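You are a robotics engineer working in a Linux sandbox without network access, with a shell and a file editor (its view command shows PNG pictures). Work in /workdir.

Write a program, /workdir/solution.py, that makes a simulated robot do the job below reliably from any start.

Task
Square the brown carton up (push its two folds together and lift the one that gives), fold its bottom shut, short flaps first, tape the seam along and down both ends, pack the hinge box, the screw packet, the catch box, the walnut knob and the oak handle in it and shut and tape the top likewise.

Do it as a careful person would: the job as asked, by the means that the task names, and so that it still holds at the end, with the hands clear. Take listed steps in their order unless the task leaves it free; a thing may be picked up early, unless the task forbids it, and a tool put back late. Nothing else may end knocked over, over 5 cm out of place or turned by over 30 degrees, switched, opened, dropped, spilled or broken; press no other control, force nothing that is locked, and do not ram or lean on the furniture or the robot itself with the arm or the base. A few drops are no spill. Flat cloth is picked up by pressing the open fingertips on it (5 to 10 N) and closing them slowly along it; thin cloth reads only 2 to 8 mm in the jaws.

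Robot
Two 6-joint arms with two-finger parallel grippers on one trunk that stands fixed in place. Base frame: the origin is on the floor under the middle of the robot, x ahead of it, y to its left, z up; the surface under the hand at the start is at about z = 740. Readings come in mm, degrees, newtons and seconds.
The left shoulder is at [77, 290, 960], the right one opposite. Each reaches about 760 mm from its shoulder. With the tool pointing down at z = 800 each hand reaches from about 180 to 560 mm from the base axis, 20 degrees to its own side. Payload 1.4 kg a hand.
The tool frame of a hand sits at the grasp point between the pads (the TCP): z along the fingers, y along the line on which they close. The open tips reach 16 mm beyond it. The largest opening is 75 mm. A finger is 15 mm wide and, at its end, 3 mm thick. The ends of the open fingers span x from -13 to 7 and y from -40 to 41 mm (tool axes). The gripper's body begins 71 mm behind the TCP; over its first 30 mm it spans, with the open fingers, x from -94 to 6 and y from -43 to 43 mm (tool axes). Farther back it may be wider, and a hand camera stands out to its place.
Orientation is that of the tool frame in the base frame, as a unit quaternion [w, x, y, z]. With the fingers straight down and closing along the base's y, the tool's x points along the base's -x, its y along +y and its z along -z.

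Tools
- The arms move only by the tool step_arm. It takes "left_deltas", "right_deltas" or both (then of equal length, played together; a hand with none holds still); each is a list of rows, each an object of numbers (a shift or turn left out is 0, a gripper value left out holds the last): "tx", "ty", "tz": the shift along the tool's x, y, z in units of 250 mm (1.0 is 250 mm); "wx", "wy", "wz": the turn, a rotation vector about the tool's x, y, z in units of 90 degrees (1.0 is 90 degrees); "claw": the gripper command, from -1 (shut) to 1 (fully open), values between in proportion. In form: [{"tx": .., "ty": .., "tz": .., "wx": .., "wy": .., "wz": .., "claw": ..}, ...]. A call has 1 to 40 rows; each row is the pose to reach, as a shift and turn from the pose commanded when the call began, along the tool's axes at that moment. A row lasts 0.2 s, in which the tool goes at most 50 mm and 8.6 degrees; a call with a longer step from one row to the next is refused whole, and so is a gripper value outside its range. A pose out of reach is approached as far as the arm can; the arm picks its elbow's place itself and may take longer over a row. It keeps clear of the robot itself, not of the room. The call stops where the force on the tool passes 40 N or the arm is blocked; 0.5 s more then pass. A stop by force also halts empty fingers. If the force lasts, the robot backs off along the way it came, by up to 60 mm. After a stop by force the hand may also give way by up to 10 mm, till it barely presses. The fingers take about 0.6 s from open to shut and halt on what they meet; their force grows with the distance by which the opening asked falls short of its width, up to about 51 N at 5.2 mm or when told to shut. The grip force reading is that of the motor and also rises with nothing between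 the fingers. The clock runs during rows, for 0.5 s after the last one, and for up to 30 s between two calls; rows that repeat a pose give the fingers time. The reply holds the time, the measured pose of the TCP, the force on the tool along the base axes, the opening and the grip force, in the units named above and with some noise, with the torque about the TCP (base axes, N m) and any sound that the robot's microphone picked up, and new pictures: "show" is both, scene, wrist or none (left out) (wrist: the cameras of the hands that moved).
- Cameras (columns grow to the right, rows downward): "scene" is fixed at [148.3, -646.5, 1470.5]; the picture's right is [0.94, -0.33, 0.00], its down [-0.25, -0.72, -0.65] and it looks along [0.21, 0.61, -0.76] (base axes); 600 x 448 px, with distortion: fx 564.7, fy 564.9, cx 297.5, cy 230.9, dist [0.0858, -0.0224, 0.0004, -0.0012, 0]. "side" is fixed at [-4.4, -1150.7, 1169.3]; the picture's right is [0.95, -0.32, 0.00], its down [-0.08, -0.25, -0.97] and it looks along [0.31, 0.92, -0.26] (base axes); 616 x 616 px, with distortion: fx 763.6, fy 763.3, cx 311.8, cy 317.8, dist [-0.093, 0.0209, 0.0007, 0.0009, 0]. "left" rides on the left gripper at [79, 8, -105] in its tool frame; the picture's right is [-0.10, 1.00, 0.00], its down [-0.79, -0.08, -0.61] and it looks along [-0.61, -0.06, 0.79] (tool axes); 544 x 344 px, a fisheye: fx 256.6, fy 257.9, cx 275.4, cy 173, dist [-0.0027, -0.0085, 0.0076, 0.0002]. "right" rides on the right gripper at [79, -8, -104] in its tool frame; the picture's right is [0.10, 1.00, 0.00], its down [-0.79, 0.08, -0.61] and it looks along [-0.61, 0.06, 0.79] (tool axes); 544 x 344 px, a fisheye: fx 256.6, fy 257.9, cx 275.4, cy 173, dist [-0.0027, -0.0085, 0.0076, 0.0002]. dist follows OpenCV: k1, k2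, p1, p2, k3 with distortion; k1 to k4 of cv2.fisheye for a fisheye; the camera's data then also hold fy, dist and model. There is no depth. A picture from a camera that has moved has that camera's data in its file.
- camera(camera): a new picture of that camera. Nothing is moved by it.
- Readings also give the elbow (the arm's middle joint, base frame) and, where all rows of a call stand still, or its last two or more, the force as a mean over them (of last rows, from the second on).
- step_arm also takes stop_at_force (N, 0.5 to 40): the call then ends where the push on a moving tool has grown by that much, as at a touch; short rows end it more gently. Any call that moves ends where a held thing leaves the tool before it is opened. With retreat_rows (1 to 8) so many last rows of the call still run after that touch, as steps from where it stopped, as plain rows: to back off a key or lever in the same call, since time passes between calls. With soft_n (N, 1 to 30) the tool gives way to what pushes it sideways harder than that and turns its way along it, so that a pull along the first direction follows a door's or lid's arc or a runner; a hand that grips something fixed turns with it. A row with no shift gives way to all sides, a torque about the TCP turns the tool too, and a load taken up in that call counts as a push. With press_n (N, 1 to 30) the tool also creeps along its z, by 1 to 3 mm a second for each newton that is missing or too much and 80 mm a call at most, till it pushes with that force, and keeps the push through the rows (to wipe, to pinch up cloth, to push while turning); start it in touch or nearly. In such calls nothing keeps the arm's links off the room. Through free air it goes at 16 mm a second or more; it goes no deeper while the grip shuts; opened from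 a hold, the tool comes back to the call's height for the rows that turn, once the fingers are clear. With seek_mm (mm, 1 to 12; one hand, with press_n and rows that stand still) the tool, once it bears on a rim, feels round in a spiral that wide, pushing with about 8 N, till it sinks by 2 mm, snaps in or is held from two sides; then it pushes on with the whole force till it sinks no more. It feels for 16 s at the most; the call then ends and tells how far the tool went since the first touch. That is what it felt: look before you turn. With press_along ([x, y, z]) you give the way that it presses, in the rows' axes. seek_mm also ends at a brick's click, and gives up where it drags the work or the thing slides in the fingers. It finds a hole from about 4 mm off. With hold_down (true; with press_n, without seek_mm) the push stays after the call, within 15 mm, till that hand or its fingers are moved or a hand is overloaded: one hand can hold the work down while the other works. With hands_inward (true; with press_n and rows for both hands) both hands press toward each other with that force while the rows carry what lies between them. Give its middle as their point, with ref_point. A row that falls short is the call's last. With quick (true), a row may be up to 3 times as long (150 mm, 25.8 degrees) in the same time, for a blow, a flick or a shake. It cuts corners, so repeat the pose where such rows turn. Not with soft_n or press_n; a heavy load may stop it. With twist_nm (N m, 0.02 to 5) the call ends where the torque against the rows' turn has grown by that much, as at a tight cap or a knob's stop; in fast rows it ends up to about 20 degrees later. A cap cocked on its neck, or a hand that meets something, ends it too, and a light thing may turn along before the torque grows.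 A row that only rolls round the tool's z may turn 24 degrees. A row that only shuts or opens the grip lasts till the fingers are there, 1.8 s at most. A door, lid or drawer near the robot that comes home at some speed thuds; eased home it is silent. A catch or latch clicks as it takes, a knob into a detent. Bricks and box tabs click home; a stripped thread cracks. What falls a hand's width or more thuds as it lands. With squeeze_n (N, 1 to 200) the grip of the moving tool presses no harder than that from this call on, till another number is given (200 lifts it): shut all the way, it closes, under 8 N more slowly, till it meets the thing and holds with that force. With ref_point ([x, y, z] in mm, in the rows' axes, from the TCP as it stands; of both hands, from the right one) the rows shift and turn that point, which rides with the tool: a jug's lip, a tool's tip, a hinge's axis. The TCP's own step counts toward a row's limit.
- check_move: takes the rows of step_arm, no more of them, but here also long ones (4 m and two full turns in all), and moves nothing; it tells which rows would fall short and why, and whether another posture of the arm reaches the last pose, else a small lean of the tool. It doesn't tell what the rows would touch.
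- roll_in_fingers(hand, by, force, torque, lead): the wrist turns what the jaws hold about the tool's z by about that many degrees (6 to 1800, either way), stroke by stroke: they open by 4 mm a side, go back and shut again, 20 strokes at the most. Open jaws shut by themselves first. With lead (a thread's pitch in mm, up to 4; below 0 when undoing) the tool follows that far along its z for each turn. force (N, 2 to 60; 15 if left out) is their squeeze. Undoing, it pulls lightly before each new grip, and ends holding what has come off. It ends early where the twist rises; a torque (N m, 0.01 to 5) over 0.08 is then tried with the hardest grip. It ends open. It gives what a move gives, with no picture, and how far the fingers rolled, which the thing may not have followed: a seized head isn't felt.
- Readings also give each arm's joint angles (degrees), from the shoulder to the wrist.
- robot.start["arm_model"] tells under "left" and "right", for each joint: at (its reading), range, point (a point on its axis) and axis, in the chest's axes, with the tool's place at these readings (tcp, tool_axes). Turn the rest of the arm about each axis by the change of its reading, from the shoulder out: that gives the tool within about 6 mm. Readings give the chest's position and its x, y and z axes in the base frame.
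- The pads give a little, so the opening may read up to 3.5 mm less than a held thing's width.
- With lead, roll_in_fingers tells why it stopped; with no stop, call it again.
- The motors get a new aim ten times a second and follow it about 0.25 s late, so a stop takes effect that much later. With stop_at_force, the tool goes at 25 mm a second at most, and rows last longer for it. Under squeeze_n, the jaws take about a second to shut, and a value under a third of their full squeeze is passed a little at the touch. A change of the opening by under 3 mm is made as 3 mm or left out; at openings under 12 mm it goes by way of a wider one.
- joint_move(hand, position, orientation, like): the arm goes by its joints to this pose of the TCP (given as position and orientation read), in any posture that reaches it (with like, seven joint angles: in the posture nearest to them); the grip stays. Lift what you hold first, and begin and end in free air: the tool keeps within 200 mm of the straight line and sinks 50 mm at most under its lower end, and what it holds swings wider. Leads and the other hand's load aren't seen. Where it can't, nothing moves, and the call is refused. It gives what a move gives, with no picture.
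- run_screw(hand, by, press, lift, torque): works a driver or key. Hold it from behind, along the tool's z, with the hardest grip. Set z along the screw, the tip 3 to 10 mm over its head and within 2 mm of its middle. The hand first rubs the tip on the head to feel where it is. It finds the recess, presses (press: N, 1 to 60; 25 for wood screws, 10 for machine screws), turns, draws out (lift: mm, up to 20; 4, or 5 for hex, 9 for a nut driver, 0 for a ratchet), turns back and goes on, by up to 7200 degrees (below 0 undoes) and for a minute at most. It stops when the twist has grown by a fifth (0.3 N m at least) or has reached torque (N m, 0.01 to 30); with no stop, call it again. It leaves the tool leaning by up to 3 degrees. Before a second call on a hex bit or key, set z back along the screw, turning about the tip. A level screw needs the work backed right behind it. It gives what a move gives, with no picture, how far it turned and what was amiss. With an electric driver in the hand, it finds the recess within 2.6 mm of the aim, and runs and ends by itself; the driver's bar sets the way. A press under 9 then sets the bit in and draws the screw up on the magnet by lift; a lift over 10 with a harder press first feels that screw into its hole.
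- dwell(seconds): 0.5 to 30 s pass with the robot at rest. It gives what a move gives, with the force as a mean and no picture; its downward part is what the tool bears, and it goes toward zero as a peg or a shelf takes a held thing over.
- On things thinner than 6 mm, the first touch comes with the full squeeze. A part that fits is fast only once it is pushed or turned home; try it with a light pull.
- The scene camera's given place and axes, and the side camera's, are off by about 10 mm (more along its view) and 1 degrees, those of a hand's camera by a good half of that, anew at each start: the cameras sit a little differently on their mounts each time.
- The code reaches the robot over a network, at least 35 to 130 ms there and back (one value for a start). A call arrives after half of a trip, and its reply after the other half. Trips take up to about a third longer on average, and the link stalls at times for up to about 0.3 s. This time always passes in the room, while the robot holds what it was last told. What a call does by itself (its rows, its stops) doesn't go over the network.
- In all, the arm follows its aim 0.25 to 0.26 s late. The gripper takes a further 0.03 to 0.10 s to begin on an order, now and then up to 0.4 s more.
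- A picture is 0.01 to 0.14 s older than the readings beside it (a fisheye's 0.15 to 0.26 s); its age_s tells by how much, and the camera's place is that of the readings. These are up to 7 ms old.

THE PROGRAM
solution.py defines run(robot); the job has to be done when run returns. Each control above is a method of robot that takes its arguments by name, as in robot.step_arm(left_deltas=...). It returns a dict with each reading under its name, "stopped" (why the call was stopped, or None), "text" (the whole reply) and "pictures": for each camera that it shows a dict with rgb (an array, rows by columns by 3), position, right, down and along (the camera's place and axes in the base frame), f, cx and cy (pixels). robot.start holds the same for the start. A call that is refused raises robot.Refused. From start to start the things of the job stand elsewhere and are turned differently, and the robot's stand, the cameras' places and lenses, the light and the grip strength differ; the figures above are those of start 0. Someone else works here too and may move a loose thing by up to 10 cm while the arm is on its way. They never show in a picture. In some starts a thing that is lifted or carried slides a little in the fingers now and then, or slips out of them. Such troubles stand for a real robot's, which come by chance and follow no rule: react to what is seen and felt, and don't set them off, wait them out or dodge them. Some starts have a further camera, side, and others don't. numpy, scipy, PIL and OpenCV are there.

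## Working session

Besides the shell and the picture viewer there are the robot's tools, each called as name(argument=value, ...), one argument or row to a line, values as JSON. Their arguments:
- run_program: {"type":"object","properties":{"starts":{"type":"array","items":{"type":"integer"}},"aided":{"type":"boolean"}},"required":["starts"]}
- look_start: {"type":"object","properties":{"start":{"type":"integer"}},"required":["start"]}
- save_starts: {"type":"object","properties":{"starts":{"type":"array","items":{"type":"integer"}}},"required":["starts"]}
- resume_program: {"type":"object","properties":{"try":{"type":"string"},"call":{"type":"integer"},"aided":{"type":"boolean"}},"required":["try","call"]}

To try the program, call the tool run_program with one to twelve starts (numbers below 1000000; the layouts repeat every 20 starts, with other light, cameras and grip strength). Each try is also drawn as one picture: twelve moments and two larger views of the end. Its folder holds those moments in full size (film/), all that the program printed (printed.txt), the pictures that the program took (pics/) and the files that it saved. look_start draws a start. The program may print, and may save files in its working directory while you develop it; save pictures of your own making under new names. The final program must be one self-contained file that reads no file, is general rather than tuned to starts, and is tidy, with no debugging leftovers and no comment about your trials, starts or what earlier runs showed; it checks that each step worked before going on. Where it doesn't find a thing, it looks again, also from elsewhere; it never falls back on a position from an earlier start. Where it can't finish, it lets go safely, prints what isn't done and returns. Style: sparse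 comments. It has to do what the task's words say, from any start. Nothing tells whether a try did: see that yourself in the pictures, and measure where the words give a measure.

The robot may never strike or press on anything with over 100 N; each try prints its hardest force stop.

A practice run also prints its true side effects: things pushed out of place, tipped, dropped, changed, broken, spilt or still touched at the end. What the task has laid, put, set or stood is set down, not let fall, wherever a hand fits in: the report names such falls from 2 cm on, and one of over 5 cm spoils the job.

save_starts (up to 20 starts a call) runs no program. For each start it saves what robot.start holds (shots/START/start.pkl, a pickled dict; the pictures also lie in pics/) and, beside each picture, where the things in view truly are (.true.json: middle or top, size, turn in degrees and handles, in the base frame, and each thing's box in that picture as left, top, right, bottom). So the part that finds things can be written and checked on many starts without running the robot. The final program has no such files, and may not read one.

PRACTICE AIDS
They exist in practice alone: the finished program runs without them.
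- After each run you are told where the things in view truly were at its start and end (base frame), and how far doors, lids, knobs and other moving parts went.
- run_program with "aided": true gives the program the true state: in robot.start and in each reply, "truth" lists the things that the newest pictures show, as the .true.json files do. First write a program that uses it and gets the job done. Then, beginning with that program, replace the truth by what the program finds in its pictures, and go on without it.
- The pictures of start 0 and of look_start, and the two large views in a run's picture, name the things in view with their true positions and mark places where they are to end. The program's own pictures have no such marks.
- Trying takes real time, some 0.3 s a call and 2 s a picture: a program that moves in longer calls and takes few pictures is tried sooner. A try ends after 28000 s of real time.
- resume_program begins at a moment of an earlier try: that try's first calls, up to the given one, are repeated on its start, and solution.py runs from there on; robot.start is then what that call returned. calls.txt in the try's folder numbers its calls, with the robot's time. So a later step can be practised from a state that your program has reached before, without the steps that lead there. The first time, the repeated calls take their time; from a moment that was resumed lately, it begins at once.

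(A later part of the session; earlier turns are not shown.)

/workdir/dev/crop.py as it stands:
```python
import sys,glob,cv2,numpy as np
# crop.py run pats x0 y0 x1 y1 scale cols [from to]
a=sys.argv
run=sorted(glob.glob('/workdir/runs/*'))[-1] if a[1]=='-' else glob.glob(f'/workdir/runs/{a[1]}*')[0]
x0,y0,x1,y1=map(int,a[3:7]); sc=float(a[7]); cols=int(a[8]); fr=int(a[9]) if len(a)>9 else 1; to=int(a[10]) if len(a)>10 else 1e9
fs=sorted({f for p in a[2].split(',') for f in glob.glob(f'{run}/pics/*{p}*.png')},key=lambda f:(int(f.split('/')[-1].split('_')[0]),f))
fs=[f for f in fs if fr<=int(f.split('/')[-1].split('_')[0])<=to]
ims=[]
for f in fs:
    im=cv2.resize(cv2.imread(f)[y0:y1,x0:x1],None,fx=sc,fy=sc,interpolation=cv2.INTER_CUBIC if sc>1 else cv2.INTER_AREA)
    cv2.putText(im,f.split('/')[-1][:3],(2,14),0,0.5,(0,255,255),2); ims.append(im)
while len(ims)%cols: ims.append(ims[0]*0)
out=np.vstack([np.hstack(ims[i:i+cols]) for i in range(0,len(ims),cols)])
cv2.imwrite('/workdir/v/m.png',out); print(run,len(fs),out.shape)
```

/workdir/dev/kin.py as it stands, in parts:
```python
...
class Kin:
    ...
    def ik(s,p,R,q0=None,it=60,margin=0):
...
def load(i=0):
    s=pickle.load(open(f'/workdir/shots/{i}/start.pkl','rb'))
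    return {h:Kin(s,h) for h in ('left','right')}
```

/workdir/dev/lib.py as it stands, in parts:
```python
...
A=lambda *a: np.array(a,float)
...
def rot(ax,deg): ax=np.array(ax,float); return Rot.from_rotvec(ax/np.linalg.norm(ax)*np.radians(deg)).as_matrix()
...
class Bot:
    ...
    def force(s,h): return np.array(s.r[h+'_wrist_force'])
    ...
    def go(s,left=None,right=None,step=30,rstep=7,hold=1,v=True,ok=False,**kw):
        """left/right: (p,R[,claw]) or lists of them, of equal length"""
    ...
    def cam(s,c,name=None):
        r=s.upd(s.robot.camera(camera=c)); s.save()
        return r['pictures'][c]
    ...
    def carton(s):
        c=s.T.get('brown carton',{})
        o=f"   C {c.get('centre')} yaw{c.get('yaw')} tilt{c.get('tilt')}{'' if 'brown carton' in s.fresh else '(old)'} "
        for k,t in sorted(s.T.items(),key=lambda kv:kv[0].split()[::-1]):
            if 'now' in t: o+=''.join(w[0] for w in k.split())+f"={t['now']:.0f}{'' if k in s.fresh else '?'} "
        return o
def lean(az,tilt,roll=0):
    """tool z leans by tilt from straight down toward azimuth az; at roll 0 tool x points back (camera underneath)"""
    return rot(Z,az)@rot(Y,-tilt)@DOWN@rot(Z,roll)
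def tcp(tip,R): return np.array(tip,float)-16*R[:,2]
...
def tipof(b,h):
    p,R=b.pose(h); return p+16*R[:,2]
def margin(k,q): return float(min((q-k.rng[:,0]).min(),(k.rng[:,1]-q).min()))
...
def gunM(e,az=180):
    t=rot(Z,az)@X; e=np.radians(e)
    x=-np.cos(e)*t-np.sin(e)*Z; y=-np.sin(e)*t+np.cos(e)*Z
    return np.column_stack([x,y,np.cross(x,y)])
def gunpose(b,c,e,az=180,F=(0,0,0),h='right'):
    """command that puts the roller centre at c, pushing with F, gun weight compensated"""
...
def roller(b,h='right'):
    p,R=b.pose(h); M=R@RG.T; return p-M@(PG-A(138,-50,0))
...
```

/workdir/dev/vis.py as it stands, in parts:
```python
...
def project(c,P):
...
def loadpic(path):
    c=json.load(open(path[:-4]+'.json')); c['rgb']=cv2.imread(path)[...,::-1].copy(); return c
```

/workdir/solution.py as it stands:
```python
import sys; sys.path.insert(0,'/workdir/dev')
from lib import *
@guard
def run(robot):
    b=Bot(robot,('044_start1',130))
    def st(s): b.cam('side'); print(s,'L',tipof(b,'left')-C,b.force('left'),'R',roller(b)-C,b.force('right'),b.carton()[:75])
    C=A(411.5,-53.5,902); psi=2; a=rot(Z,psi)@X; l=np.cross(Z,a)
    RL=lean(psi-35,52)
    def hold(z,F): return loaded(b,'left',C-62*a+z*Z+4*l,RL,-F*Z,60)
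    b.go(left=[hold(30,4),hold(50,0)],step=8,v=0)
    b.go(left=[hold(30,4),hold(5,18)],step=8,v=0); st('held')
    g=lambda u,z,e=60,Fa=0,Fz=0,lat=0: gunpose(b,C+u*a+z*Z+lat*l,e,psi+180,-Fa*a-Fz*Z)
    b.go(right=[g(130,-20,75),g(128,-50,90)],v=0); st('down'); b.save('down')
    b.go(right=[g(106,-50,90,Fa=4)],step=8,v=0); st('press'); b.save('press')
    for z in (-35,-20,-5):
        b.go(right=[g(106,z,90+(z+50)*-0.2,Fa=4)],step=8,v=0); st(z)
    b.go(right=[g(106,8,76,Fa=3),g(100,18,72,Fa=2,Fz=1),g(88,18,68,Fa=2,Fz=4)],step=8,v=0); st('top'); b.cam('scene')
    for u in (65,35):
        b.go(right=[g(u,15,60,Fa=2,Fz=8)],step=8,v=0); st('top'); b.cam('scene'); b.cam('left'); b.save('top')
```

```bash
cd /workdir; ls runs/*/pics/*right.png | awk -F/ '{print $2}' | uniq -c | head -40 | tr '\n' ' '; cat > /tmp/t.py <<'E'
import sys; sys.path.insert(0,'/workdir/dev')
from lib import *; from vis import *
c=loadpic('/workdir/runs/044_start1/pics/165_side.png')
im=cv2.resize(c['rgb'][80:310,230:360],None,fx=4,fy=4,interpolation=cv2.INTER_CUBIC)
c=loadpic('/workdir/runs/028_start0/pics/002_right.png')
out=[]
for z in (742,796):
    G=rot(Z,-7); xs=np.arange(-170,170,0.5); ys=np.arange(110,-120,-0.5)
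    P=np.stack(np.broadcast_arrays(xs[None,:],ys[:,None],0*xs[None,:]),-1)@G.T+A(329,-476,z)
    uv=project(c,P).astype(np.float32); o=cv2.remap(c['rgb'],uv[...,0],uv[...,1],cv2.INTER_CUBIC)
    for x in range(-150,151,50): cv2.line(o,((x+170)*2,0),((x+170)*2,460),(0,255,0),1)
    for y in range(-100,101,50): cv2.line(o,(0,(110-y)*2),(680,(110-y)*2),(0,255,0),1)
    out.append(o)
cv2.imwrite('/workdir/v/a.png',np.hstack([im,np.vstack(out)])[...,::-1])
E
python /tmp/t.py
```

```text
      3 002_start0       7 003_start0       2 004_start0       2 005_start0       1 006_start0       1 007_start1       1 009_start1       2 010_start1       3 011_start1       1 012_start1       7 014_start0       1 016_start1       1 017_start1       2 018_start1       1 023_start1       1 024_start1       1 027_start1       2 028_start0       4 033_start1       1 034_start1       1 038_start1       1 044_start1 
```

View /workdir/v/a.png

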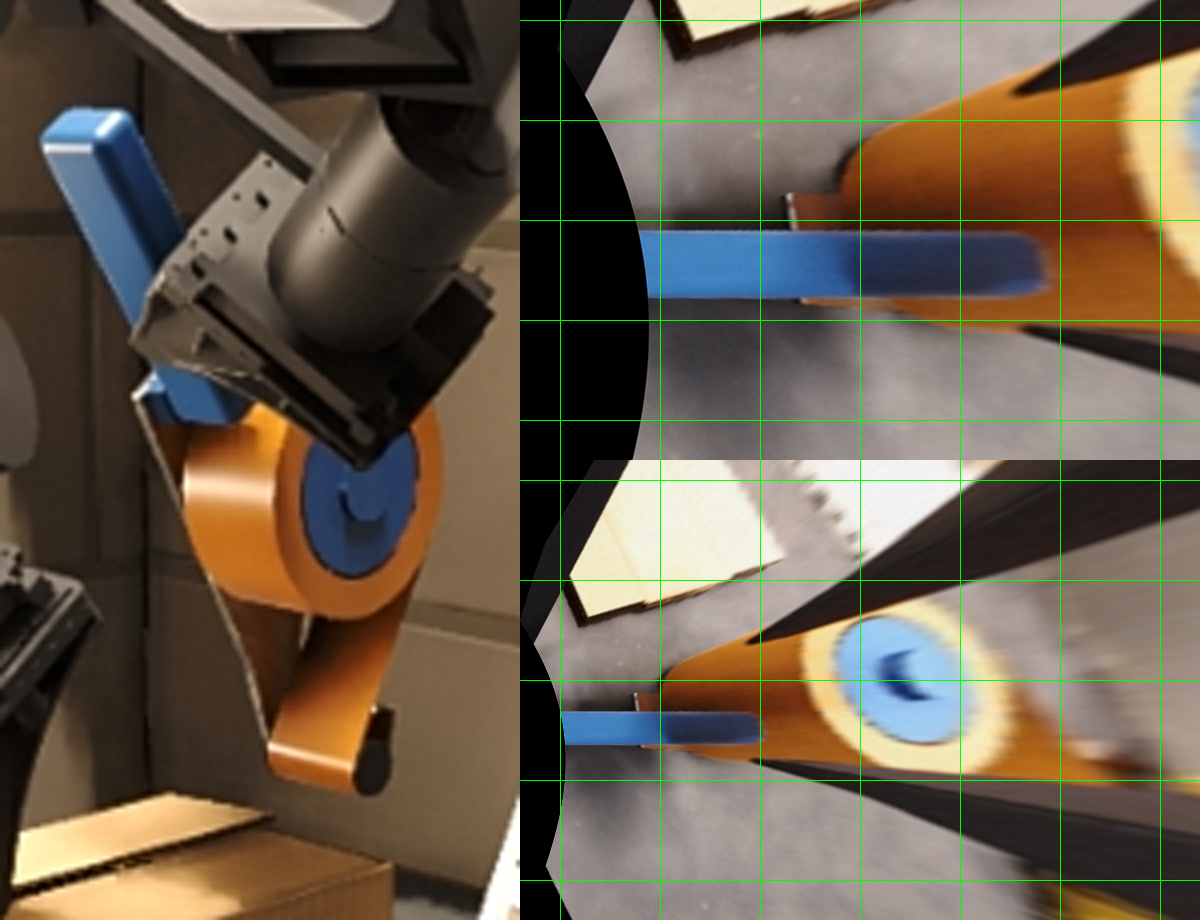

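```bash
cd /workdir; cat > /tmp/t.py <<'E'
import sys; sys.path.insert(0,'/workdir/dev')
from lib import *
from multiprocessing import Pool
K=load(1); k=K['right']
path=[(125,-50,85),(108,-50,85),(108,-20,78),(108,12,65),(60,15,55),(0,15,45),(-95,15,32),(-108,0,30),(-108,-50,30),(-112,-50,50)]
def ev(arg):
    x,y,az,tilt,px,zr=arg
    RG=lean(0,tilt,0); PG=A(px,-17.5,-4); t=rot(Z,az)@X; q=np.array([0,10,110,20,40,80.]); m=99; qs=[]
    for u,z,e in path:
        M=gunM(e,az); p=A(x,y,zr)-u*t+z*Z+M@(PG-A(138,-50,0)); q,er=k.ik(p,M@RG,q,it=40)
        qs.append(q); m=min(m,margin(k,q) if er<1 else -er)
        if m<-5: return m,arg,None
    qs=np.array(qs)
    return min(m,(qs[:,2].min()-20)),arg,(qs.min(0).round(),qs.max(0).round())
if __name__=='__main__':
    args=[(x,y,az,tilt,-62,902) for x in (380,410,440,470,500) for y in (-150,-75,0,75,150) for az in (140,160,180,200,220) for tilt in (0,20,38,52)]
    with Pool(2) as P: res=P.map(ev,args,20)
    res.sort(key=lambda r:-r[0])
    for tilt in (0,20,38,52):
        for r in [r for r in res if r[1][3]==tilt][:9]: print(round(r[0],1),r[1][:4],r[2])
E
time python /tmp/t.py
```

```text
-12.1 (470, -150, 180, 0) None
-12.3 (440, -150, 180, 0) None
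-28.9 (410, -75, 200, 0) None
-30.8 (380, 0, 200, 0) None
-32.9 (410, 0, 200, 0) None
-33.9 (410, -150, 180, 0) None
-35.8 (440, -75, 200, 0) None
-43.3 (380, -150, 180, 0) None
-46.6 (380, -75, 200, 0) None
2.5 (410, -150, 180, 20) (array([-14., -59.,  39.,  29.,  11.,  50.]), array([ -2.,  57., 171.,  85.,  20.,  84.]))
-9.4 (380, -150, 160, 20) None
-13.0 (470, -75, 180, 20) None
-13.3 (410, -150, 160, 20) None
-16.6 (440, -150, 160, 20) None
-17.1 (380, 0, 200, 20) None
-19.5 (470, -150, 160, 20) None
-20.8 (380, -150, 180, 20) None
-21.3 (380, 75, 200, 20) None
-6.3 (380, -150, 180, 38) None
-6.4 (500, -150, 160, 38) None
-8.5 (380, 0, 180, 38) None
-8.9 (410, -150, 160, 38) None
-12.2 (440, -75, 180, 38) None
-12.6 (410, -75, 180, 38) None
-13.1 (410, 0, 180, 38) None
-14.8 (440, 0, 180, 38) None
-17.7 (380, -150, 160, 38) None
-5.3 (380, 0, 180, 52) None
-5.9 (380, -150, 160, 52) None
-9.6 (470, -150, 160, 52) None
-11.8 (470, -75, 160, 52) None
-13.4 (440, -75, 160, 52) None
-15.2 (410, 0, 180, 52) None
-15.2 (410, -75, 160, 52) None
-17.3 (380, -75, 160, 52) None
-18.0 (440, -150, 160, 52) None
real	0m3.081s
user	0m5.705s
sys	0m0.057s
```

```bash
cd /workdir; python - <<'E'
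s=open('solution.py').read()
s=s.replace("[g(130,-20,75),g(128,-50,90)]","[g(125,-20,72),g(120,-45,82)]")
s=s.replace("g(106,-50,90,Fa=4)","g(104,-45,84,Fa=3)")
s=s.replace("for z in (-35,-20,-5):","for z in (-30,-15,0):").replace("g(106,z,90+(z+50)*-0.2,Fa=4)","g(104,z,84+(z+45)*-0.15,Fa=3)")
s=s.replace("[g(106,8,76,Fa=3),g(100,18,72,Fa=2,Fz=1),g(88,18,68,Fa=2,Fz=4)]","[g(104,14,73,Fa=2),g(98,24,68,Fa=2,Fz=0),g(84,22,64,Fa=2,Fz=3)]")
open('solution.py','w').write(s)
E
python dev/dry.py 1 | tail -32 | cut -c1-150 | grep -v ' L '
```

```text
131 go l [339. -45. 962.] q[ 56   6 115   9 108  15] 
132 go l [305.  -6. 873.] q[ 56  11 123  11 106  15] 
134 go r [ 536.  -42. 1073.] q[ 12  46  45  67  38 104] 
## call 135 down
136 go r [ 517.  -42. 1070.] q[ 12  44  48  72  36 107] 
## call 137 press
138 go r [ 509.  -42. 1085.] q[ 12  40  51  70  37 107] 
140 go r [ 501.  -42. 1100.] q[ 12  37  54  69  37 107] 
142 go r [ 493.  -43. 1115.] q[ 13  34  56  67  38 107] 
144 go r [ 430.  -47. 1120.] q[ 15  10  90  44  43 107] 
147 go r [ 394.  -53. 1092.] q[ 16   2 104  38  46 109] 
## call 150 top
151 go r [ 364.  -54. 1091.] q[ 18  -5 110  37  47 110] 
## call 154 top
```

resume_program(
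  try="044_start1",
  call=130,
  aided=true,
)

```text
start 1: the program ran to its end; ended at 238 s after 24 calls; force stops 0; side effects: fit carton back bottom is still touched; fit gun is still touched; picture: runs/045_start1/film.png
truly, at the start (base frame, mm): brown carton middle [423.0, -116.0, 742.0], turned -93.0 degrees; hinge box middle [612.0, 183.0, 761.0], turned -51.0 degrees; brown carton inside top [381.0, -114.0, 808.0], turned -93.0 degrees; screw packet middle [549.0, 113.0, 763.0], turned -40.0 degrees; catch box middle [477.0, 187.0, 759.0], turned -47.0 degrees; walnut knob middle [535.0, 262.0, 765.0], turned -135.0 degrees; oak handle middle [441.0, 288.0, 760.0], turned -129.0 degrees; brown carton front bottom flap middle [342.0, -112.0, 742.0], turned to 0.0 degrees (shut 90.0, open 0.0); brown carton left bottom flap middle [347.0, -82.0, 748.0], turned to 0.0 degrees (shut 90.0, open 0.0); brown carton back bottom flap middle [335.0, -241.0, 750.0], turned to 0.0 degrees (shut 90.0, open 0.0); brown carton left wall middle [424.0, -86.0, 748.0], turned to 2.0 degrees (shut 90.0, open 0.0); brown carton back wall middle [417.0, -245.0, 750.0], turned to 178.0 degrees (shut 90.0, open 0.0); brown carton right bottom flap middle [338.0, -272.0, 744.0], turned to -0.0 degrees (shut 90.0, open 0.0); brown carton right wall middle [415.0, -276.0, 744.0], turned to 2.0 degrees (shut 90.0, open 0.0); brown carton left top flap middle [502.0, -89.0, 748.0], turned to 0.0 degrees (shut 90.0, open 0.0); brown carton front top flap middle [504.0, -120.0, 742.0], turned to 0.0 degrees (shut 90.0, open 0.0)
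truly, at the end (base frame, mm): brown carton middle [418.0, 10.0, 854.0], turned 179.0 degrees; hinge box middle [612.0, 183.0, 761.0], turned -51.0 degrees; brown carton inside top [416.0, -57.0, 896.0], turned 179.0 degrees; screw packet middle [549.0, 113.0, 763.0], turned -40.0 degrees; catch box middle [477.0, 187.0, 759.0], turned -47.0 degrees; oak handle middle [441.0, 288.0, 760.0], turned -129.0 degrees; brown carton right bottom flap middle [349.0, -57.0, 894.0], turned to 96.5 degrees (shut 90.0, open 0.0); brown carton right wall middle [316.0, -54.0, 854.0], turned to 87.0 degrees (shut 90.0, open 0.0); brown carton front bottom flap middle [417.0, -23.0, 902.0], turned to 90.6 degrees (shut 90.0, open 0.0); brown carton back bottom flap middle [409.0, -90.0, 902.0], turned to 90.6 degrees (shut 90.0, open 0.0); blue tape gun middle [412.0, -42.0, 1060.0], turned 7.0 degrees; brown carton back wall middle [408.0, -123.0, 854.0], turned to 93.0 degrees (shut 90.0, open 0.0); brown carton left bottom flap middle [477.0, -57.0, 894.0], turned to 96.6 degrees (shut 90.0, open 0.0); brown carton right top flap middle [316.0, -54.0, 776.0], turned to 0.0 degrees (shut 90.0, open 0.0); brown carton front top flap middle [418.0, 10.0, 773.0], turned to 0.8 degrees (shut 90.0, open 0.0); brown carton back top flap middle [408.0, -123.0, 773.0], turned to 0.9 degrees (shut 90.0, open 0.0)
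truly, parts that move: brown carton front bottom flap turns from 90 (shut) to 0 (open) degrees: 0 at the start, 0 to 90.6 on the way, 90.6 at the end; brown carton left bottom flap turns from 90 (shut) to 0 (open) degrees: 0 at the start, 0 to 96.6 on the way, 96.6 at the end; brown carton back bottom flap turns from 90 (shut) to 0 (open) degrees: 0 at the start, 0 to 90.6 on the way, 90.6 at the end; brown carton left wall turns from 90 (shut) to 0 (open) degrees: 2 at the start, 2 to 87 on the way, 87 at the end; brown carton back wall turns from 90 (shut) to 0 (open) degrees: 178 at the start, 93 to 178 on the way, 93 at the end; brown carton right bottom flap turns from 90 (shut) to 0 (open) degrees: -0 at the start, -0 to 96.5 on the way, 96.5 at the end; brown carton right wall turns from 90 (shut) to 0 (open) degrees: 2 at the start, 2 to 87 on the way, 87 at the end; brown carton left top flap turns from 90 (shut) to 0 (open) degrees: 0 at the start, 0 to 1.1 on the way, 1.1 at the end
held L [-67.    4.2   1.7] [ 0.   0.8 16.7] R [132.2   6.3  19. ] [-2.2  0.2 -5.3]    C [418.0, 10.0, 854.0] yaw178.0 tilt90 bbf=91 fbf=85 lbf=97 rbf=96 btf=1
down L [-66.6   4.2   1.8] [-0.2  0.8 17.6] R [115.5   3.6 -45.9] [ 2.5  0.4 -3.7]    C [418.0, 10.0, 854.0] yaw178.0 tilt90 bbf=91 fbf=85 lbf=97 rbf=96 btf=1
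## call 135 down
press L [-66.5   3.9   1.7] [-0.3  1.1 16.8] R [104.1   2.7 -47.5] [ 6.2  1.  -3.4]    C [418.0, 10.0, 854.0] yaw178.0 tilt90 bbf=91 fbf=85 lbf=97 rbf=96 btf=1
## call 137 press
-30 L [-66.5   3.8   1.7] [-0.5  0.4 18. ] R [102.5   0.8 -34.1] [ 5.3 -0.3 -3.8]    C [417.0, 10.0, 855.0] yaw178.0 tilt90 bbf=91 fbf=86 lbf=97 rbf=96 btf=1
-15 L [-66.5   3.7   1.7] [-0.2  0.3 17.8] R [101.    2.3 -18.7] [ 6.8 -0.2 -3.3]    C [416.0, 10.0, 856.0] yaw179.0 tilt90 bbf=91 fbf=86 lbf=97 rbf=96 btf=1
0 L [-66.5   3.7   1.7] [-0.3  1.  16.7] R [99.6  1.4 -4.1] [ 3.3 -1.1 -5.1]    C [415.0, 10.0, 856.0] yaw179.0 tilt90 bbf=91 fbf=87 lbf=97 rbf=96 btf=1
top L [-68.7   0.8   1.1] [ 0.4  0.5 16.2] R [64.1  7.4 16. ] [2.  0.3 0.5]    C [418.0, 10.0, 854.0] yaw179.0 tilt90 bbf=91 fbf=89 lbf=97 rbf=96 btf=1
top L [-68.7   0.6   1.1] [-0.6  0.7 17. ] R [53.6  2.9  9.1] [1.3 0.8 4.5]    C [418.0, 10.0, 854.0] yaw179.0 tilt90 bbf=91 fbf=91 lbf=97 rbf=96 btf=1
## call 150 top
top L [-68.7   0.6   1.1] [-0.2 -0.1 16.5] R [27.4  2.8  8.6] [ 2.3 -0.5  4.2]    C [418.0, 10.0, 854.0] yaw179.0 tilt90 bbf=91 fbf=91 lbf=97 rbf=96 btf=1
## call 154 top
```

```bash
cd /workdir; python dev/crop.py - side 200 160 400 350 1.9 4 166; cp v/m.png v/a.png; python dev/crop.py - scene 200 90 400 290 2.5 3 170; cp v/m.png v/b.png; python dev/mont.py - left 2 1.2 170
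```

```text
/workdir/runs/045_start1 9 (1083, 1520, 3)
/workdir/runs/045_start1 3 (500, 1500, 3)
/workdir/runs/045_start1 2 (413, 1306, 3)
```

View /workdir/v/a.png

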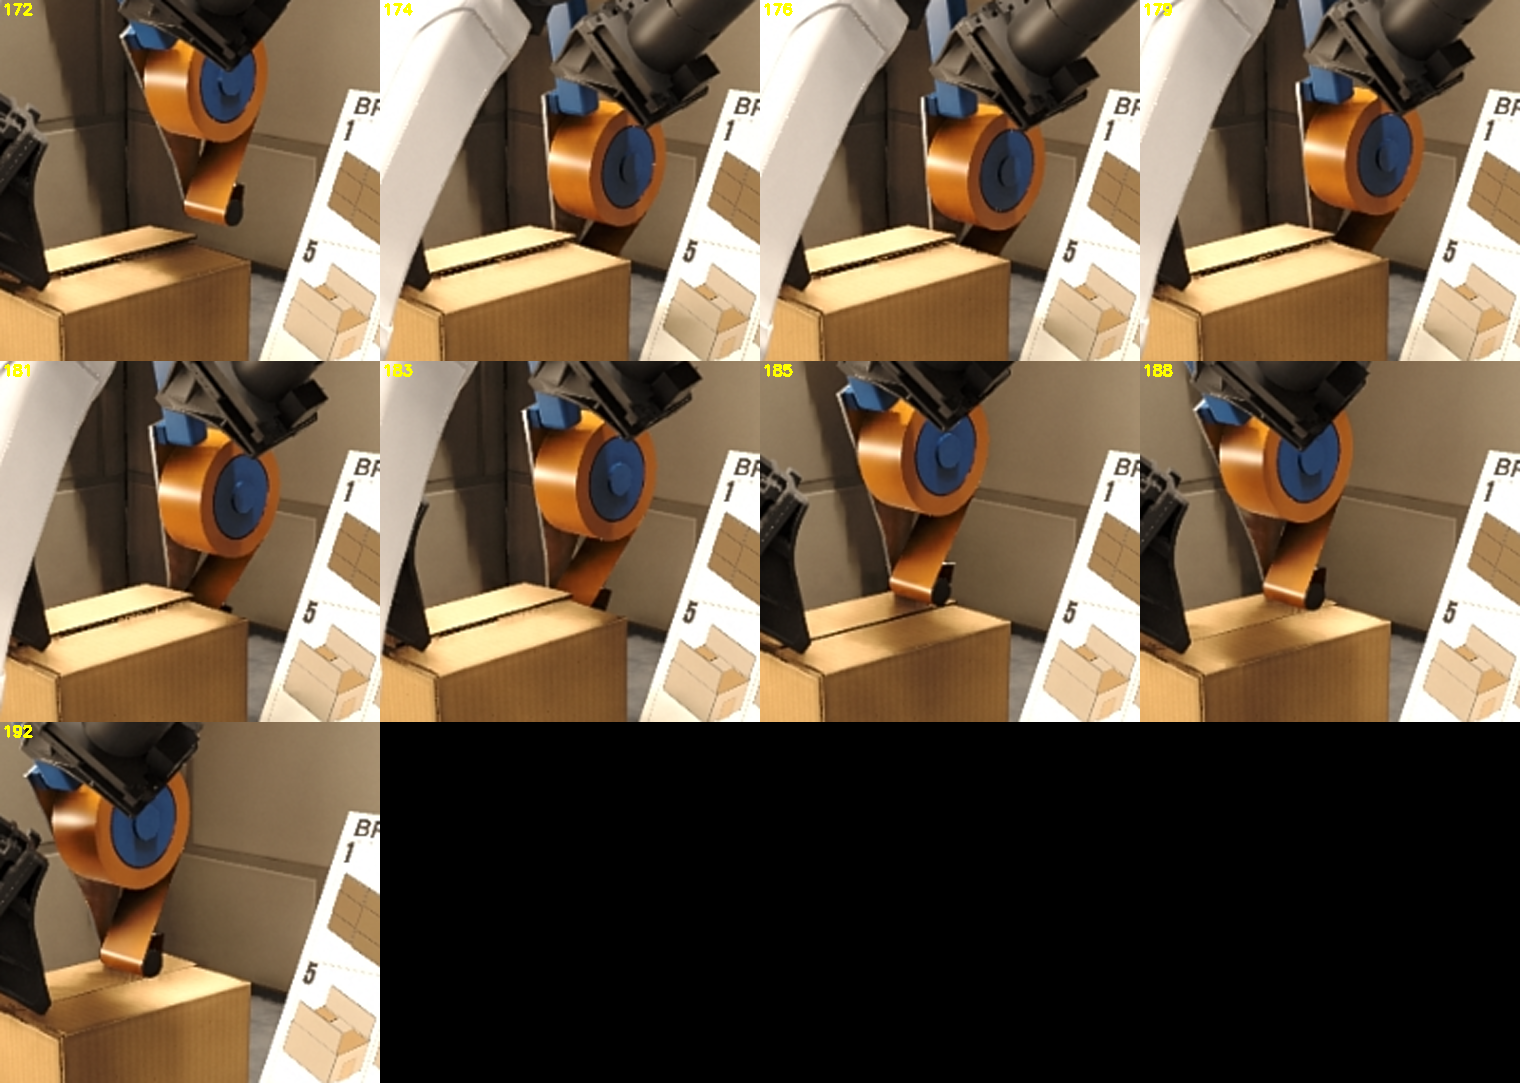

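```bash
cd /workdir; python - <<'E'
import cv2,numpy as np
b=cv2.imread('v/b.png')[:,1000:]; m=cv2.imread('v/m.png')[:,653:]
m=cv2.resize(m,None,fx=500/m.shape[0],fy=500/m.shape[0]); cv2.imwrite('v/a.png',np.hstack([b,m[:500]]))
E
```

```text
(no output)
```

View /workdir/v/a.png

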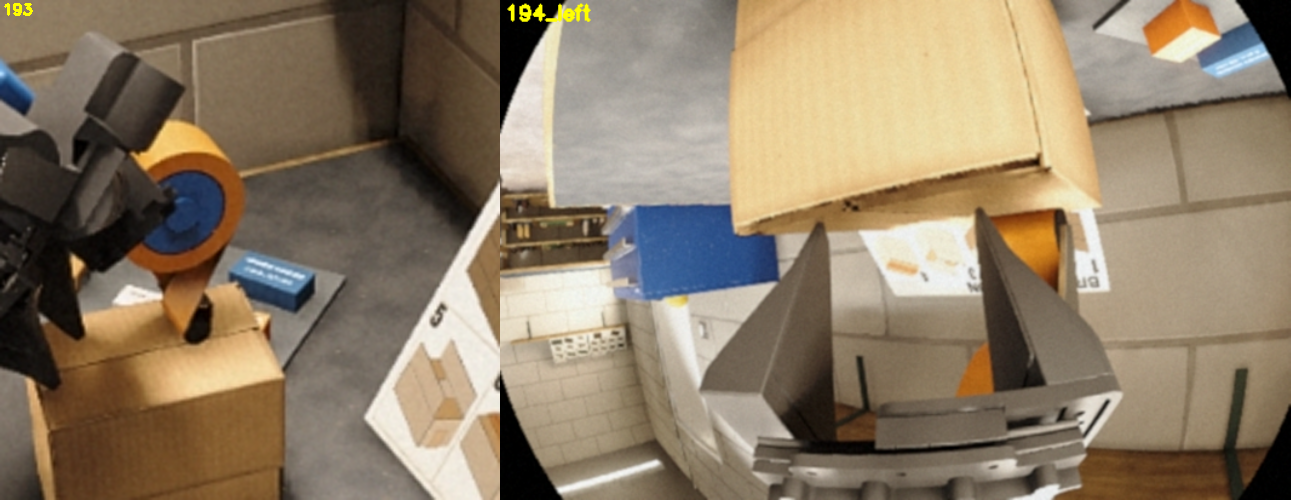

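```bash
cd /workdir; cat > solution.py <<'E'
import sys; sys.path.insert(0,'/workdir/dev')
from lib import *
@guard
def run(robot):
    b=Bot(robot,('044_start1',141))
    def st(s): b.cam('side'); print(s,'L',tipof(b,'left')-C,b.force('left'),'R',roller(b)-C,b.force('right'),b.carton()[:75])
    C=A(411.5,-53.5,902); psi=2; a=rot(Z,psi)@X; l=np.cross(Z,a)
    g=lambda u,z,e=60,Fa=0,Fz=0,lat=0: gunpose(b,C+u*a+z*Z+lat*l,e,psi+180,-Fa*a-Fz*Z)
    b.go(right=[g(104,5,60,Fa=2),g(100,22,60,Fa=2)],step=8,v=0); st('up'); b.cam('scene')
    b.go(right=[g(84,20,60,Fa=2,Fz=3),g(66,15,62,Fa=2,Fz=8)],step=8,v=0,ok=True); st('top'); b.cam('scene')
    b.go(right=[g(120,45,50)],step=8,v=0); st('off'); b.cam('scene')
    b.go(right=[g(135,40,45,lat=-150)],v=0); b.cam('scene')
    RL=lean(psi,40)
    b.go(left=(tcp(C-68*a+90*Z,RL),RL),v=0); b.cam('scene')
    RL=lean(-60,30)
    b.go(left=[(A(450,60,1000),lean(-30,35)),(A(590,-10,900),lean(-45,40))],v=0); b.cam('left'); b.cam('scene')
E
python dev/dry.py 1 | tail -32 | cut -c1-150 | grep -v ' L '
```

```text
142 go r [ 434.  -45. 1125.] q[ 15   9  93  35  42 106] 
145 go r [ 402.  -52. 1095.] q[ 16   4 100  41  46 109] 
148 go r [ 429.  -46. 1137.] q[ 16   3 101  21  46 103] 
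151 go r [ 433. -197. 1118.] q[-10   5  99  42  28  73] 
153 go l [ 333.  -56. 1004.] q[ 61  26  71  62 125  56] 
155 go l [590. -10. 900.] q[ 28  59  42  41  79 -13] 
```

resume_program(
  try="044_start1",
  call=141,
  aided=true,
)

```text
start 1: the program ran to its end; ended at 239 s after 16 calls; force stops 0; side effects: fit gun is still touched; picture: runs/046_start1/film.png
truly, at the start (base frame, mm): brown carton middle [423.0, -116.0, 742.0], turned -93.0 degrees; hinge box middle [612.0, 183.0, 761.0], turned -51.0 degrees; brown carton inside top [381.0, -114.0, 808.0], turned -93.0 degrees; screw packet middle [549.0, 113.0, 763.0], turned -40.0 degrees; catch box middle [477.0, 187.0, 759.0], turned -47.0 degrees; walnut knob middle [535.0, 262.0, 765.0], turned -135.0 degrees; oak handle middle [441.0, 288.0, 760.0], turned -129.0 degrees; brown carton front bottom flap middle [342.0, -112.0, 742.0], turned to 0.0 degrees (shut 90.0, open 0.0); brown carton left bottom flap middle [347.0, -82.0, 748.0], turned to 0.0 degrees (shut 90.0, open 0.0); brown carton back bottom flap middle [335.0, -241.0, 750.0], turned to 0.0 degrees (shut 90.0, open 0.0); brown carton left wall middle [424.0, -86.0, 748.0], turned to 2.0 degrees (shut 90.0, open 0.0); brown carton back wall middle [417.0, -245.0, 750.0], turned to 178.0 degrees (shut 90.0, open 0.0); brown carton right bottom flap middle [338.0, -272.0, 744.0], turned to -0.0 degrees (shut 90.0, open 0.0); brown carton right wall middle [415.0, -276.0, 744.0], turned to 2.0 degrees (shut 90.0, open 0.0); brown carton left top flap middle [502.0, -89.0, 748.0], turned to 0.0 degrees (shut 90.0, open 0.0); brown carton front top flap middle [504.0, -120.0, 742.0], turned to 0.0 degrees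 (shut 90.0, open 0.0)
truly, at the end (base frame, mm): brown carton middle [403.0, 18.0, 854.0], turned -177.0 degrees; hinge box middle [612.0, 183.0, 761.0], turned -51.0 degrees; brown carton inside top [407.0, -48.0, 896.0], turned -177.0 degrees; screw packet middle [549.0, 113.0, 763.0], turned -40.0 degrees; catch box middle [477.0, 187.0, 759.0], turned -47.0 degrees; walnut knob middle [535.0, 262.0, 765.0], turned -135.0 degrees; oak handle middle [441.0, 288.0, 760.0], turned -129.0 degrees; blue tape gun middle [485.0, -196.0, 1075.0], turned 3.0 degrees; brown carton left wall middle [501.0, -43.0, 854.0], turned to 87.2 degrees (shut 90.0, open 0.0); brown carton left bottom flap middle [468.0, -43.0, 894.0], turned to 96.5 degrees (shut 90.0, open 0.0); brown carton left top flap middle [500.0, -43.0, 777.0], turned to 1.1 degrees (shut 90.0, open 0.0); brown carton front bottom flap middle [405.0, -14.0, 909.0], turned to 78.4 degrees (shut 90.0, open 0.0); brown carton back bottom flap middle [403.0, -83.0, 909.0], turned to 78.9 degrees (shut 90.0, open 0.0); brown carton back wall middle [405.0, -115.0, 854.0], turned to 92.8 degrees (shut 90.0, open 0.0); brown carton front top flap middle [403.0, 18.0, 773.0], turned to 0.4 degrees (shut 90.0, open 0.0); brown carton back top flap middle [405.0, -115.0, 773.0], turned to 1.2 degrees (shut 90.0, open 0.0)
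truly, parts that move: brown carton front bottom flap turns from 90 (shut) to 0 (open) degrees: 0 at the start, 0 to 90.3 on the way, 78.4 at the end; brown carton left bottom flap turns from 90 (shut) to 0 (open) degrees: 0 at the start, 0 to 96.6 on the way, 96.5 at the end; brown carton back bottom flap turns from 90 (shut) to 0 (open) degrees: 0 at the start, 0 to 90.6 on the way, 78.9 at the end; brown carton left wall turns from 90 (shut) to 0 (open) degrees: 2 at the start, 2 to 87.2 on the way, 87.2 at the end; brown carton back wall turns from 90 (shut) to 0 (open) degrees: 178 at the start, 92.8 to 178 on the way, 92.8 at the end; brown carton right bottom flap turns from 90 (shut) to 0 (open) degrees: -0 at the start, -0 to 96.5 on the way, 96.5 at the end; brown carton right wall turns from 90 (shut) to 0 (open) degrees: 2 at the start, 2 to 87.2 on the way, 87.2 at the end; brown carton left top flap turns from 90 (shut) to 0 (open) degrees: 0 at the start, 0 to 1.1 on the way, 1.1 at the end
142 go r p[ 430.4  -47.3 1108.5] e[ -3.7  -2.7 -16.3] er[-3.1  1.6 -1.4] F[-0.1  1.1 -4.3] o21.8 g49.9 q[ 15   8  95  37  46 106] heard: rip
up L [-75.1   0.5   3.3] [-1.3  1.4 15.2] R [86.   4.  15.3] [-0.1  1.1 -4.3]    C [406.0, 15.0, 854.0] yaw-176.0 tilt90 bbf=91 fbf=86 lbf=97 rbf=96 btf=
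145 go r p[ 403.8  -48.3 1104.7] e[ 1.5  4.  10.1] er[ 1.2 -6.3  1.8] F[1.7 0.  5.6] o21.8 g49.9 q[ 16   3 101  36  46 107] heard: rip
top L [-75.    0.4   3.2] [-1.5  3.  14.8] R [54.1  3.6  9.7] [1.7 0.  5.6]    C [406.0, 15.0, 854.0] yaw-176.0 tilt90 bbf=91 fbf=90 lbf=97 rbf=96 btf=
off L [-75.1   0.5   3.2] [-1.7  2.1 15.9] R [114.9   5.5  43.5] [ 0.1  0.1 -4.2]    C [406.0, 15.0, 854.0] yaw-176.0 tilt90 bbf=91 fbf=87 lbf=97 rbf=96 btf=
151 go r p[ 429.6 -199.  1105.6] e[ -3.3  -2.4 -12.7] er[-2.3  3.4 -1.7] F[-1.9  1.5 -4.9] o21.8 g49.4 q[-10   5 100  45  31  72] heard: snap
```

```bash
cd /workdir; python dev/crop.py - scene 220 90 400 270 2.1 4 181; cp v/m.png v/b.png; python dev/mont.py - left 2 1.1 181;  python - <<'E'
import cv2,numpy as np
b=cv2.imread('v/b.png'); m=cv2.imread('v/m.png')
b[378:378+m.shape[0],-m.shape[1]:]=m[:378]
cv2.imwrite('v/a.png',b)
E
```

```text
/workdir/runs/046_start1 6 (756, 1512, 3)
/workdir/runs/046_start1 1 (378, 598, 3)
```

View /workdir/v/a.png

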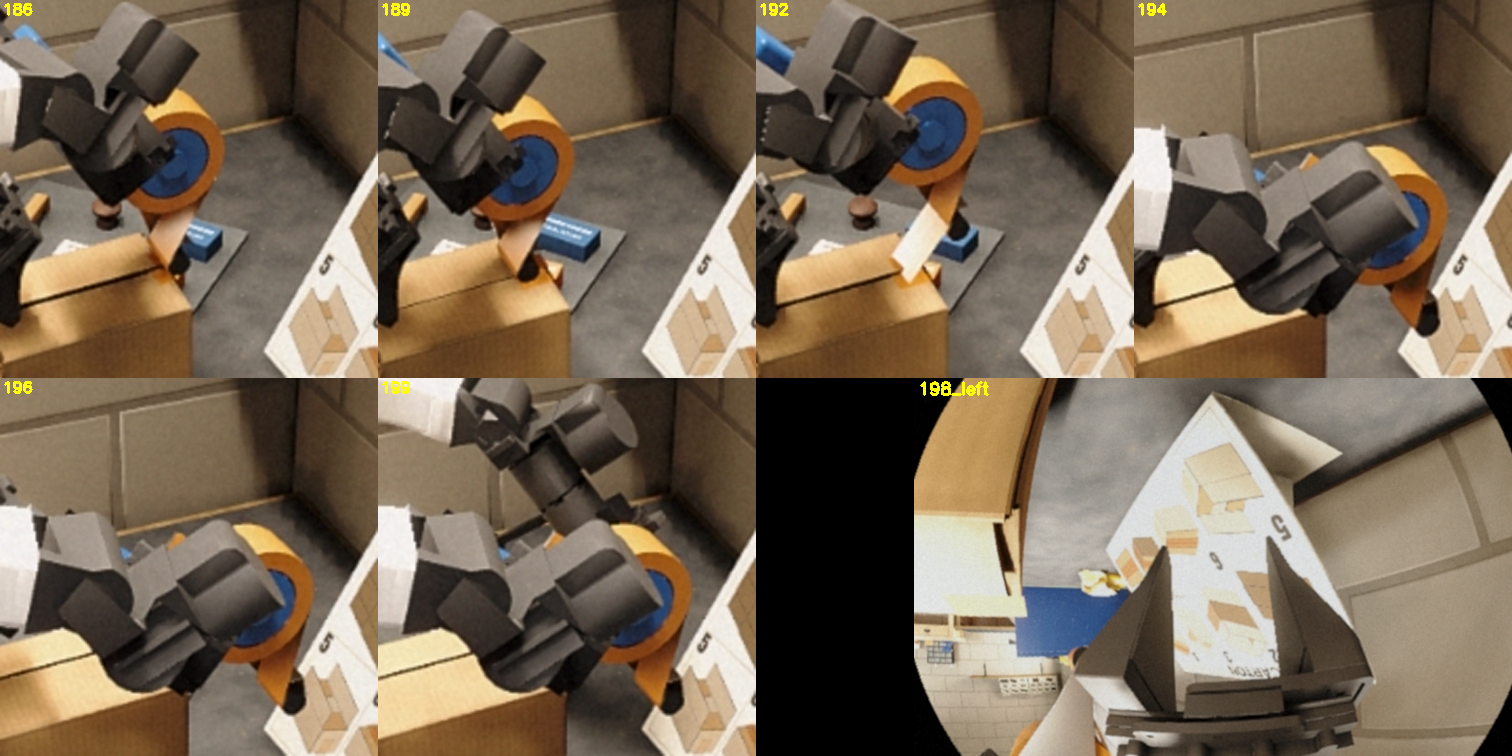

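```bash
cd /workdir; cat > /tmp/t.py <<'E'
import sys; sys.path.insert(0,'/workdir/dev')
from lib import *
from multiprocessing import Pool
K=load(1); k=K['right']
path=[(0,15,45),(108,12,62),(108,-20,80),(112,-45,88),(0,15,45),(-95,15,34),(-108,0,32),(-108,-45,32)]
def ev(arg):
    x,y,az,tilt,px,zr=arg
    RG=lean(0,tilt,0); PG=A(px,-17.5,-4); t=rot(Z,az)@X; q=np.array([0,10,110,20,40,80.]); m=99; qs=[]
    for u,z,e in path:
        M=gunM(e,az); p=A(x,y,zr)-u*t+z*Z+M@(PG-A(138,-50,0)); q,er=k.ik(p,M@RG,q,it=40)
        qs.append(q); m=min(m,margin(k,q) if er<1 else -er)
        if m<-5: return m,arg,None
    qs=np.array(qs)
    return min(m,(qs[:,2].min()-12)),arg,(qs.min(0).round().astype(int),qs.max(0).round().astype(int))
if __name__=='__main__':
  for zr in (902,838):
    args=[(x,y,az,tilt,-62,zr) for x in range(370,471,20) for y in range(-210,61,30) for az in (160,170,180,190,200) for tilt in (10,20,30,38,46)]
    with Pool(2) as P: res=P.map(ev,args,20)
    res.sort(key=lambda r:-r[0])
    for tilt in (10,20,30,38,46):
        for r in [r for r in res if r[1][3]==tilt][:5]: print(round(r[0],1),r[1][:4],*(r[2] or ()))
    print()
E
time python /tmp/t.py
```

```text
2.4 (370, -90, 190, 10) [  1 -40  47  31   5  28] [  8  56 166  86  10  80]
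2.2 (390, -150, 180, 10) [-12 -33  53  38   6  -2] [ -2  52 164  86  10  78]
0.0 (410, -210, 170, 10) [-23 -31  53  40   6  -6] [-12  52 163  88  10  77]
0.0 (430, -210, 170, 10) [-18 -39  41  30   5  34] [-12  59 166  88  10  80]
-1.3 (470, -90, 180, 10) [  4 -30  14 -61  11 109] [ 15  73 175  66  24 116]
4.4 (410, -210, 170, 20) [-28 -55  51  33  10  26] [-12  49 167  84  20  84]
4.4 (390, -150, 180, 20) [-17 -56  51  32  10  30] [ -2  49 167  84  20  84]
2.2 (370, -90, 190, 20) [ -2 -63  44  28  12  57] [  8  53 170  86  20  85]
-2.3 (430, -210, 170, 20) [-21 -62  37  27  12  61] [-12  57 171  88  20  85]
-4.2 (450, -30, 180, 20) [ 11 -39  27 -50  23 114] [ 41  63 175  60  59 118]
1.6 (410, -210, 170, 30) [-33 -72  46  34  16  41] [-12  48 165  86  30  87]
1.5 (390, -150, 180, 30) [-21 -75  45  33  16  47] [ -1  49 166  87  30  87]
0.2 (470, -90, 170, 30) [  3 -51  27 -27  33 113] [ 49  59 175  71  86 117]
0.0 (430, 0, 180, 30) [ 15 -42  16 -35  34 116] [ 63  65 172  73  89 118]
-1.5 (370, 60, 190, 30) [ 25 -42  24 -35  34 116] [ 73  61 172  69  90 118]
-1.3 (410, -90, 180, 38) [  7 -88  25  17  39 101] [ 60  57 173  88  93 117]
-4.4 (370, 0, 190, 38) [ 20 -69  14   4  39 107] [ 76  63 174  88  99 118]
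-5.3 (370, 30, 190, 38)
-5.5 (430, -180, 170, 38)
-5.5 (390, 0, 180, 38)
-5.4 (470, 60, 180, 46)
-5.4 (370, -120, 170, 46)
-6.5 (450, -210, 160, 46)
-6.8 (410, -180, 180, 46)
-7.0 (450, -90, 180, 46)

5.1 (390, -210, 170, 10) [-29 -10  71  34   7 -33] [-13  51 169  79  12  74]
4.3 (370, -150, 180, 10) [-16 -19  72  25   7 -22] [ -2  50 171  72  10  77]
3.9 (410, -210, 170, 10) [-23 -21  63  22   6  -6] [-12  55 169  73  10  77]
3.8 (390, -150, 180, 10) [-12 -23  63  21   6  -2] [ -2  55 170  73  10  78]
3.4 (410, -150, 180, 10) [-10 -24  51  17   5  18] [ -2  61 170  78  10  78]
4.9 (370, -120, 190, 20) [-25 -15  53  38  14 -30] [  5  56 167  83  20  75]
1.4 (390, -180, 180, 20) [-40 -12  56  44  14 -36] [ -6  55 167  87  25  73]
-3.3 (390, -210, 170, 20) [-41 -39  72  22  12 -23] [-13  46 175  83  20  82]
-3.5 (410, -180, 180, 20) [-32 -13  42  38  14 -25] [ -6  62 164  88  21  74]
-5.0 (470, 30, 180, 20)
2.2 (410, -180, 180, 30) [-39 -35  43  29  17 -13] [ -5  58 170  86  30  80]
0.8 (370, -120, 190, 30) [-36 -35  53  30  18 -25] [  5  53 172  87  30  81]
-1.5 (390, -120, 190, 30) [-26 -36  37  27  17  -5] [  5  61 170  88  30  80]
-5.2 (390, -180, 190, 30)
-5.9 (470, -60, 170, 30)
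0.8 (410, -180, 180, 38) [-47 -52  41  27  20 -10] [ -4  56 173  87  38  83]
-3.9 (390, -120, 190, 38) [-32 -54  35  26  20   3] [  6  60 173  88  38  84]
-5.3 (370, 30, 190, 38)
-5.3 (390, 60, 190, 38)
-5.5 (450, -30, 180, 38)
-5.0 (390, 30, 200, 46)
-5.3 (450, -150, 170, 46)
-5.3 (390, -120, 200, 46)
-5.4 (470, 60, 180, 46)
-5.4 (370, -120, 170, 46)

real	0m18.723s
user	0m36.733s
sys	0m0.109s
```

```bash
cd /workdir; python - <<'E'
s=open('/tmp/t.py').read()
s=s.replace("RG=lean(0,tilt,0)","RG=lean(0,tilt,180)").replace("[0,10,110,20,40,80.]","[0,10,110,20,60,-60.]")
s=s.replace("for y in range(-210,61,30) for az in (160,170,180,190,200) for tilt in (10,20,30,38,46)","for y in range(-150,151,50) for az in (120,135,150,165,180) for tilt in (-15,0,15,30)").replace("range(370,471,20)","range(380,471,30)")
s=s.replace("""    for tilt in (10,20,30,38,46):
        for r in [r for r in res if r[1][3]==tilt][:5]:""","""    for az in (120,135,150,165,180):
        for r in [r for r in res if r[1][2]==az][:4]:""")
open('/tmp/t2.py','w').write(s)
E
python /tmp/t2.py; python - <<'E'
import json,glob,numpy as np
for i in range(20):
    T={}
    for f in glob.glob(f'/workdir/shots/{i}/pics/*.true.json'):
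        for t in json.load(open(f))['things']: T[t['name']]=t
    g=T.get('blue tape gun'); c=T.get('brown carton'); l=T.get('carton leaflet')
    s=f"{i} carton {c['centre'][:2]} {c['yaw']}" if c else f'{i}'
    if l: s+=f" leaf {l['centre'][:2]} {l['yaw']}"
    if g:
        h=g['handles'][0]; az=np.degrees(np.arctan2(h[1]+300,h[0]-60)); s+=f" gun {g['centre'][:2]} {g['yaw']} r{np.hypot(h[0]-60,h[1]+300):.0f} rel {g['yaw']-az:.0f}"
    print(s.replace('.0',''))
E
```

```text
41.9 (470, 0, 120, 0) [ 17   2  89 -46  77 -58] [ 76  44 124 -32 136  -2]
40.9 (470, 50, 120, 0) [ 24   9  69 -41  84 -58] [ 77  54 120 -29 137  -2]
38.7 (440, 0, 120, 0) [ 18  -3  91 -47  78 -58] [ 79  43 131 -32 139  -2]
37.7 (440, 50, 120, 0) [ 26   3  72 -42  86 -58] [ 80  53 127 -30 140  -2]
51.3 (470, 150, 135, 0) [ 31  24  63 -34  76 -58] [ 81  57  95 -26 126  -2]
48.7 (440, 150, 135, 0) [ 34  19  65 -37  79 -58] [ 84  56 103 -27 129  -2]
45.6 (410, 150, 135, 0) [ 36  15  66 -39  81 -58] [ 87  56 110 -27 132  -2]
43.8 (470, 100, 135, 0) [ 26  16  85 -44  71 -58] [ 80  47 103 -30 125  -2]
51.2 (470, 100, 150, 15) [ 25  15  69 -37  56 -53] [ 84  36 105   3 126 -12]
48.1 (440, 100, 150, 15) [ 26  12  80 -36  58 -52] [ 88  31 106   0 130 -12]
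47.9 (440, 150, 150, 15) [ 31  22  71 -30  63 -52] [ 88  41  92   2 130 -10]
46.6 (470, 150, 150, 15) [ 30  25  59 -30  61 -53] [ 84  43  89   6 127 -11]
46.0 (380, 150, 165, 15) [ 34   8  70 -42  51 -54] [ 96  36 118   4 123 -15]
45.2 (410, 150, 165, 15) [ 32  10  58 -43  49 -55] [ 91  43 119  10 119 -15]
42.1 (380, 100, 165, 15) [ 29  -2  79 -46  46 -54] [ 96  29 131   3 124 -17]
41.4 (410, 100, 165, 15) [ 27   0  68 -47  45 -54] [ 92  36 131   7 119 -18]
22.8 (380, 100, 180, 15) [ 29 -15  52 -50  33 -57] [ 93  45 152  21 106 -26]
22.2 (380, 150, 180, 15) [ 34  -3  34 -50  37 -57] [ 92  55 141  26 105 -23]
19.8 (410, 150, 180, 0) [ 31  -1  49 -68  31 -58] [ 80  56 147 -15  80  -2]
19.6 (380, 150, 180, 0) [ 32  -2  64 -68  32 -58] [ 86  48 148 -22  86  -2]

33.8 (470, -150, 120, 15) [ -6  -7 122 -52  56 -48] [ 72  31 136 -20 144 -13]
33.6 (470, 100, 120, 0) [ 31  21  46 -54  91 -58] [ 78  75 120 -26 138  -2]
31.8 (470, -100, 120, 15) [  2  -4 109 -45  63 -47] [ 74  38 128 -21 146 -10]
31.7 (470, 50, 120, 0) [ 24  15  74 -56  84 -58] [ 77  62 126 -39 137  -2]
41.3 (470, 150, 135, 0) [ 31  28  68 -47  76 -58] [ 81  65 102 -36 126  -2]
40.2 (470, 0, 135, 15) [ 14   8 107 -47  61 -50] [ 81  39 120 -19 138 -11]
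39.3 (470, 50, 135, 15) [ 21  14  91 -39  67 -50] [ 82  47 109 -18 139  -9]
38.5 (470, 100, 135, 15) [ 27  21  72 -29  73 -50] [ 82  57 100 -17 139  -7]
47.7 (440, 150, 150, 15) [ 31  25  82 -40  63 -52] [ 88  48 101 -12 130 -10]
47.5 (470, 150, 150, 15) [ 30  29  71 -41  61 -53] [ 84  49  98  -8 127 -11]
44.4 (410, 150, 150, 15) [ 33  21  91 -40  65 -51] [ 91  48 104 -15 134  -9]
41.0 (380, 150, 150, 15) [ 35  17  90 -38  67 -50] [ 95  48 106 -17 137  -9]
44.2 (410, 100, 165, 30) [ 29   8  57 -38  53 -46] [ 95  44 123  28 134 -28]
41.1 (380, 150, 165, 30) [ 36  16  58 -30  58 -44] [ 98  44 108  25 137 -24]
40.1 (380, 100, 165, 30) [ 31   6  70 -35  54 -44] [ 99  37 122  22 138 -27]
39.0 (410, 50, 165, 30) [ 24  -2  66 -42  49 -46] [ 95  38 136  27 134 -33]
22.5 (380, 100, 180, 30) [ 32  -4  35 -50  43 -51] [ 99  56 148  47 123 -40]
19.8 (380, 150, 180, 15) [ 34   6  54 -68  37 -57] [ 92  52 145   9 105 -23]
19.6 (410, 150, 180, 15) [ 32   6  33 -68  36 -58] [ 87  63 145  20 100 -24]
16.3 (380, 50, 180, 30) [ 27 -16  50 -51  40 -51] [101  47 159  44 125 -45]

0 carton [326, -127] -79
1 carton [423, -116] -93
2 carton [403, -121] -77
3 carton [397, -117] -92
4 carton [357, -202] -98
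5 carton [418, -114] -79
6 carton [455, -164] -58
7 carton [351, -203] -151
8 carton [465, -179] -92
9 carton [334, -55] -65
10 carton [390, -185] -111
11 carton [404, -106] -79
12 carton [394, -131] -107
13
14 carton [410, -203] -75
15 carton [399, -125] -77
16 carton [290, -52] -91
17 carton [422, -147] -100
18
19 carton [367, -166] -84
```

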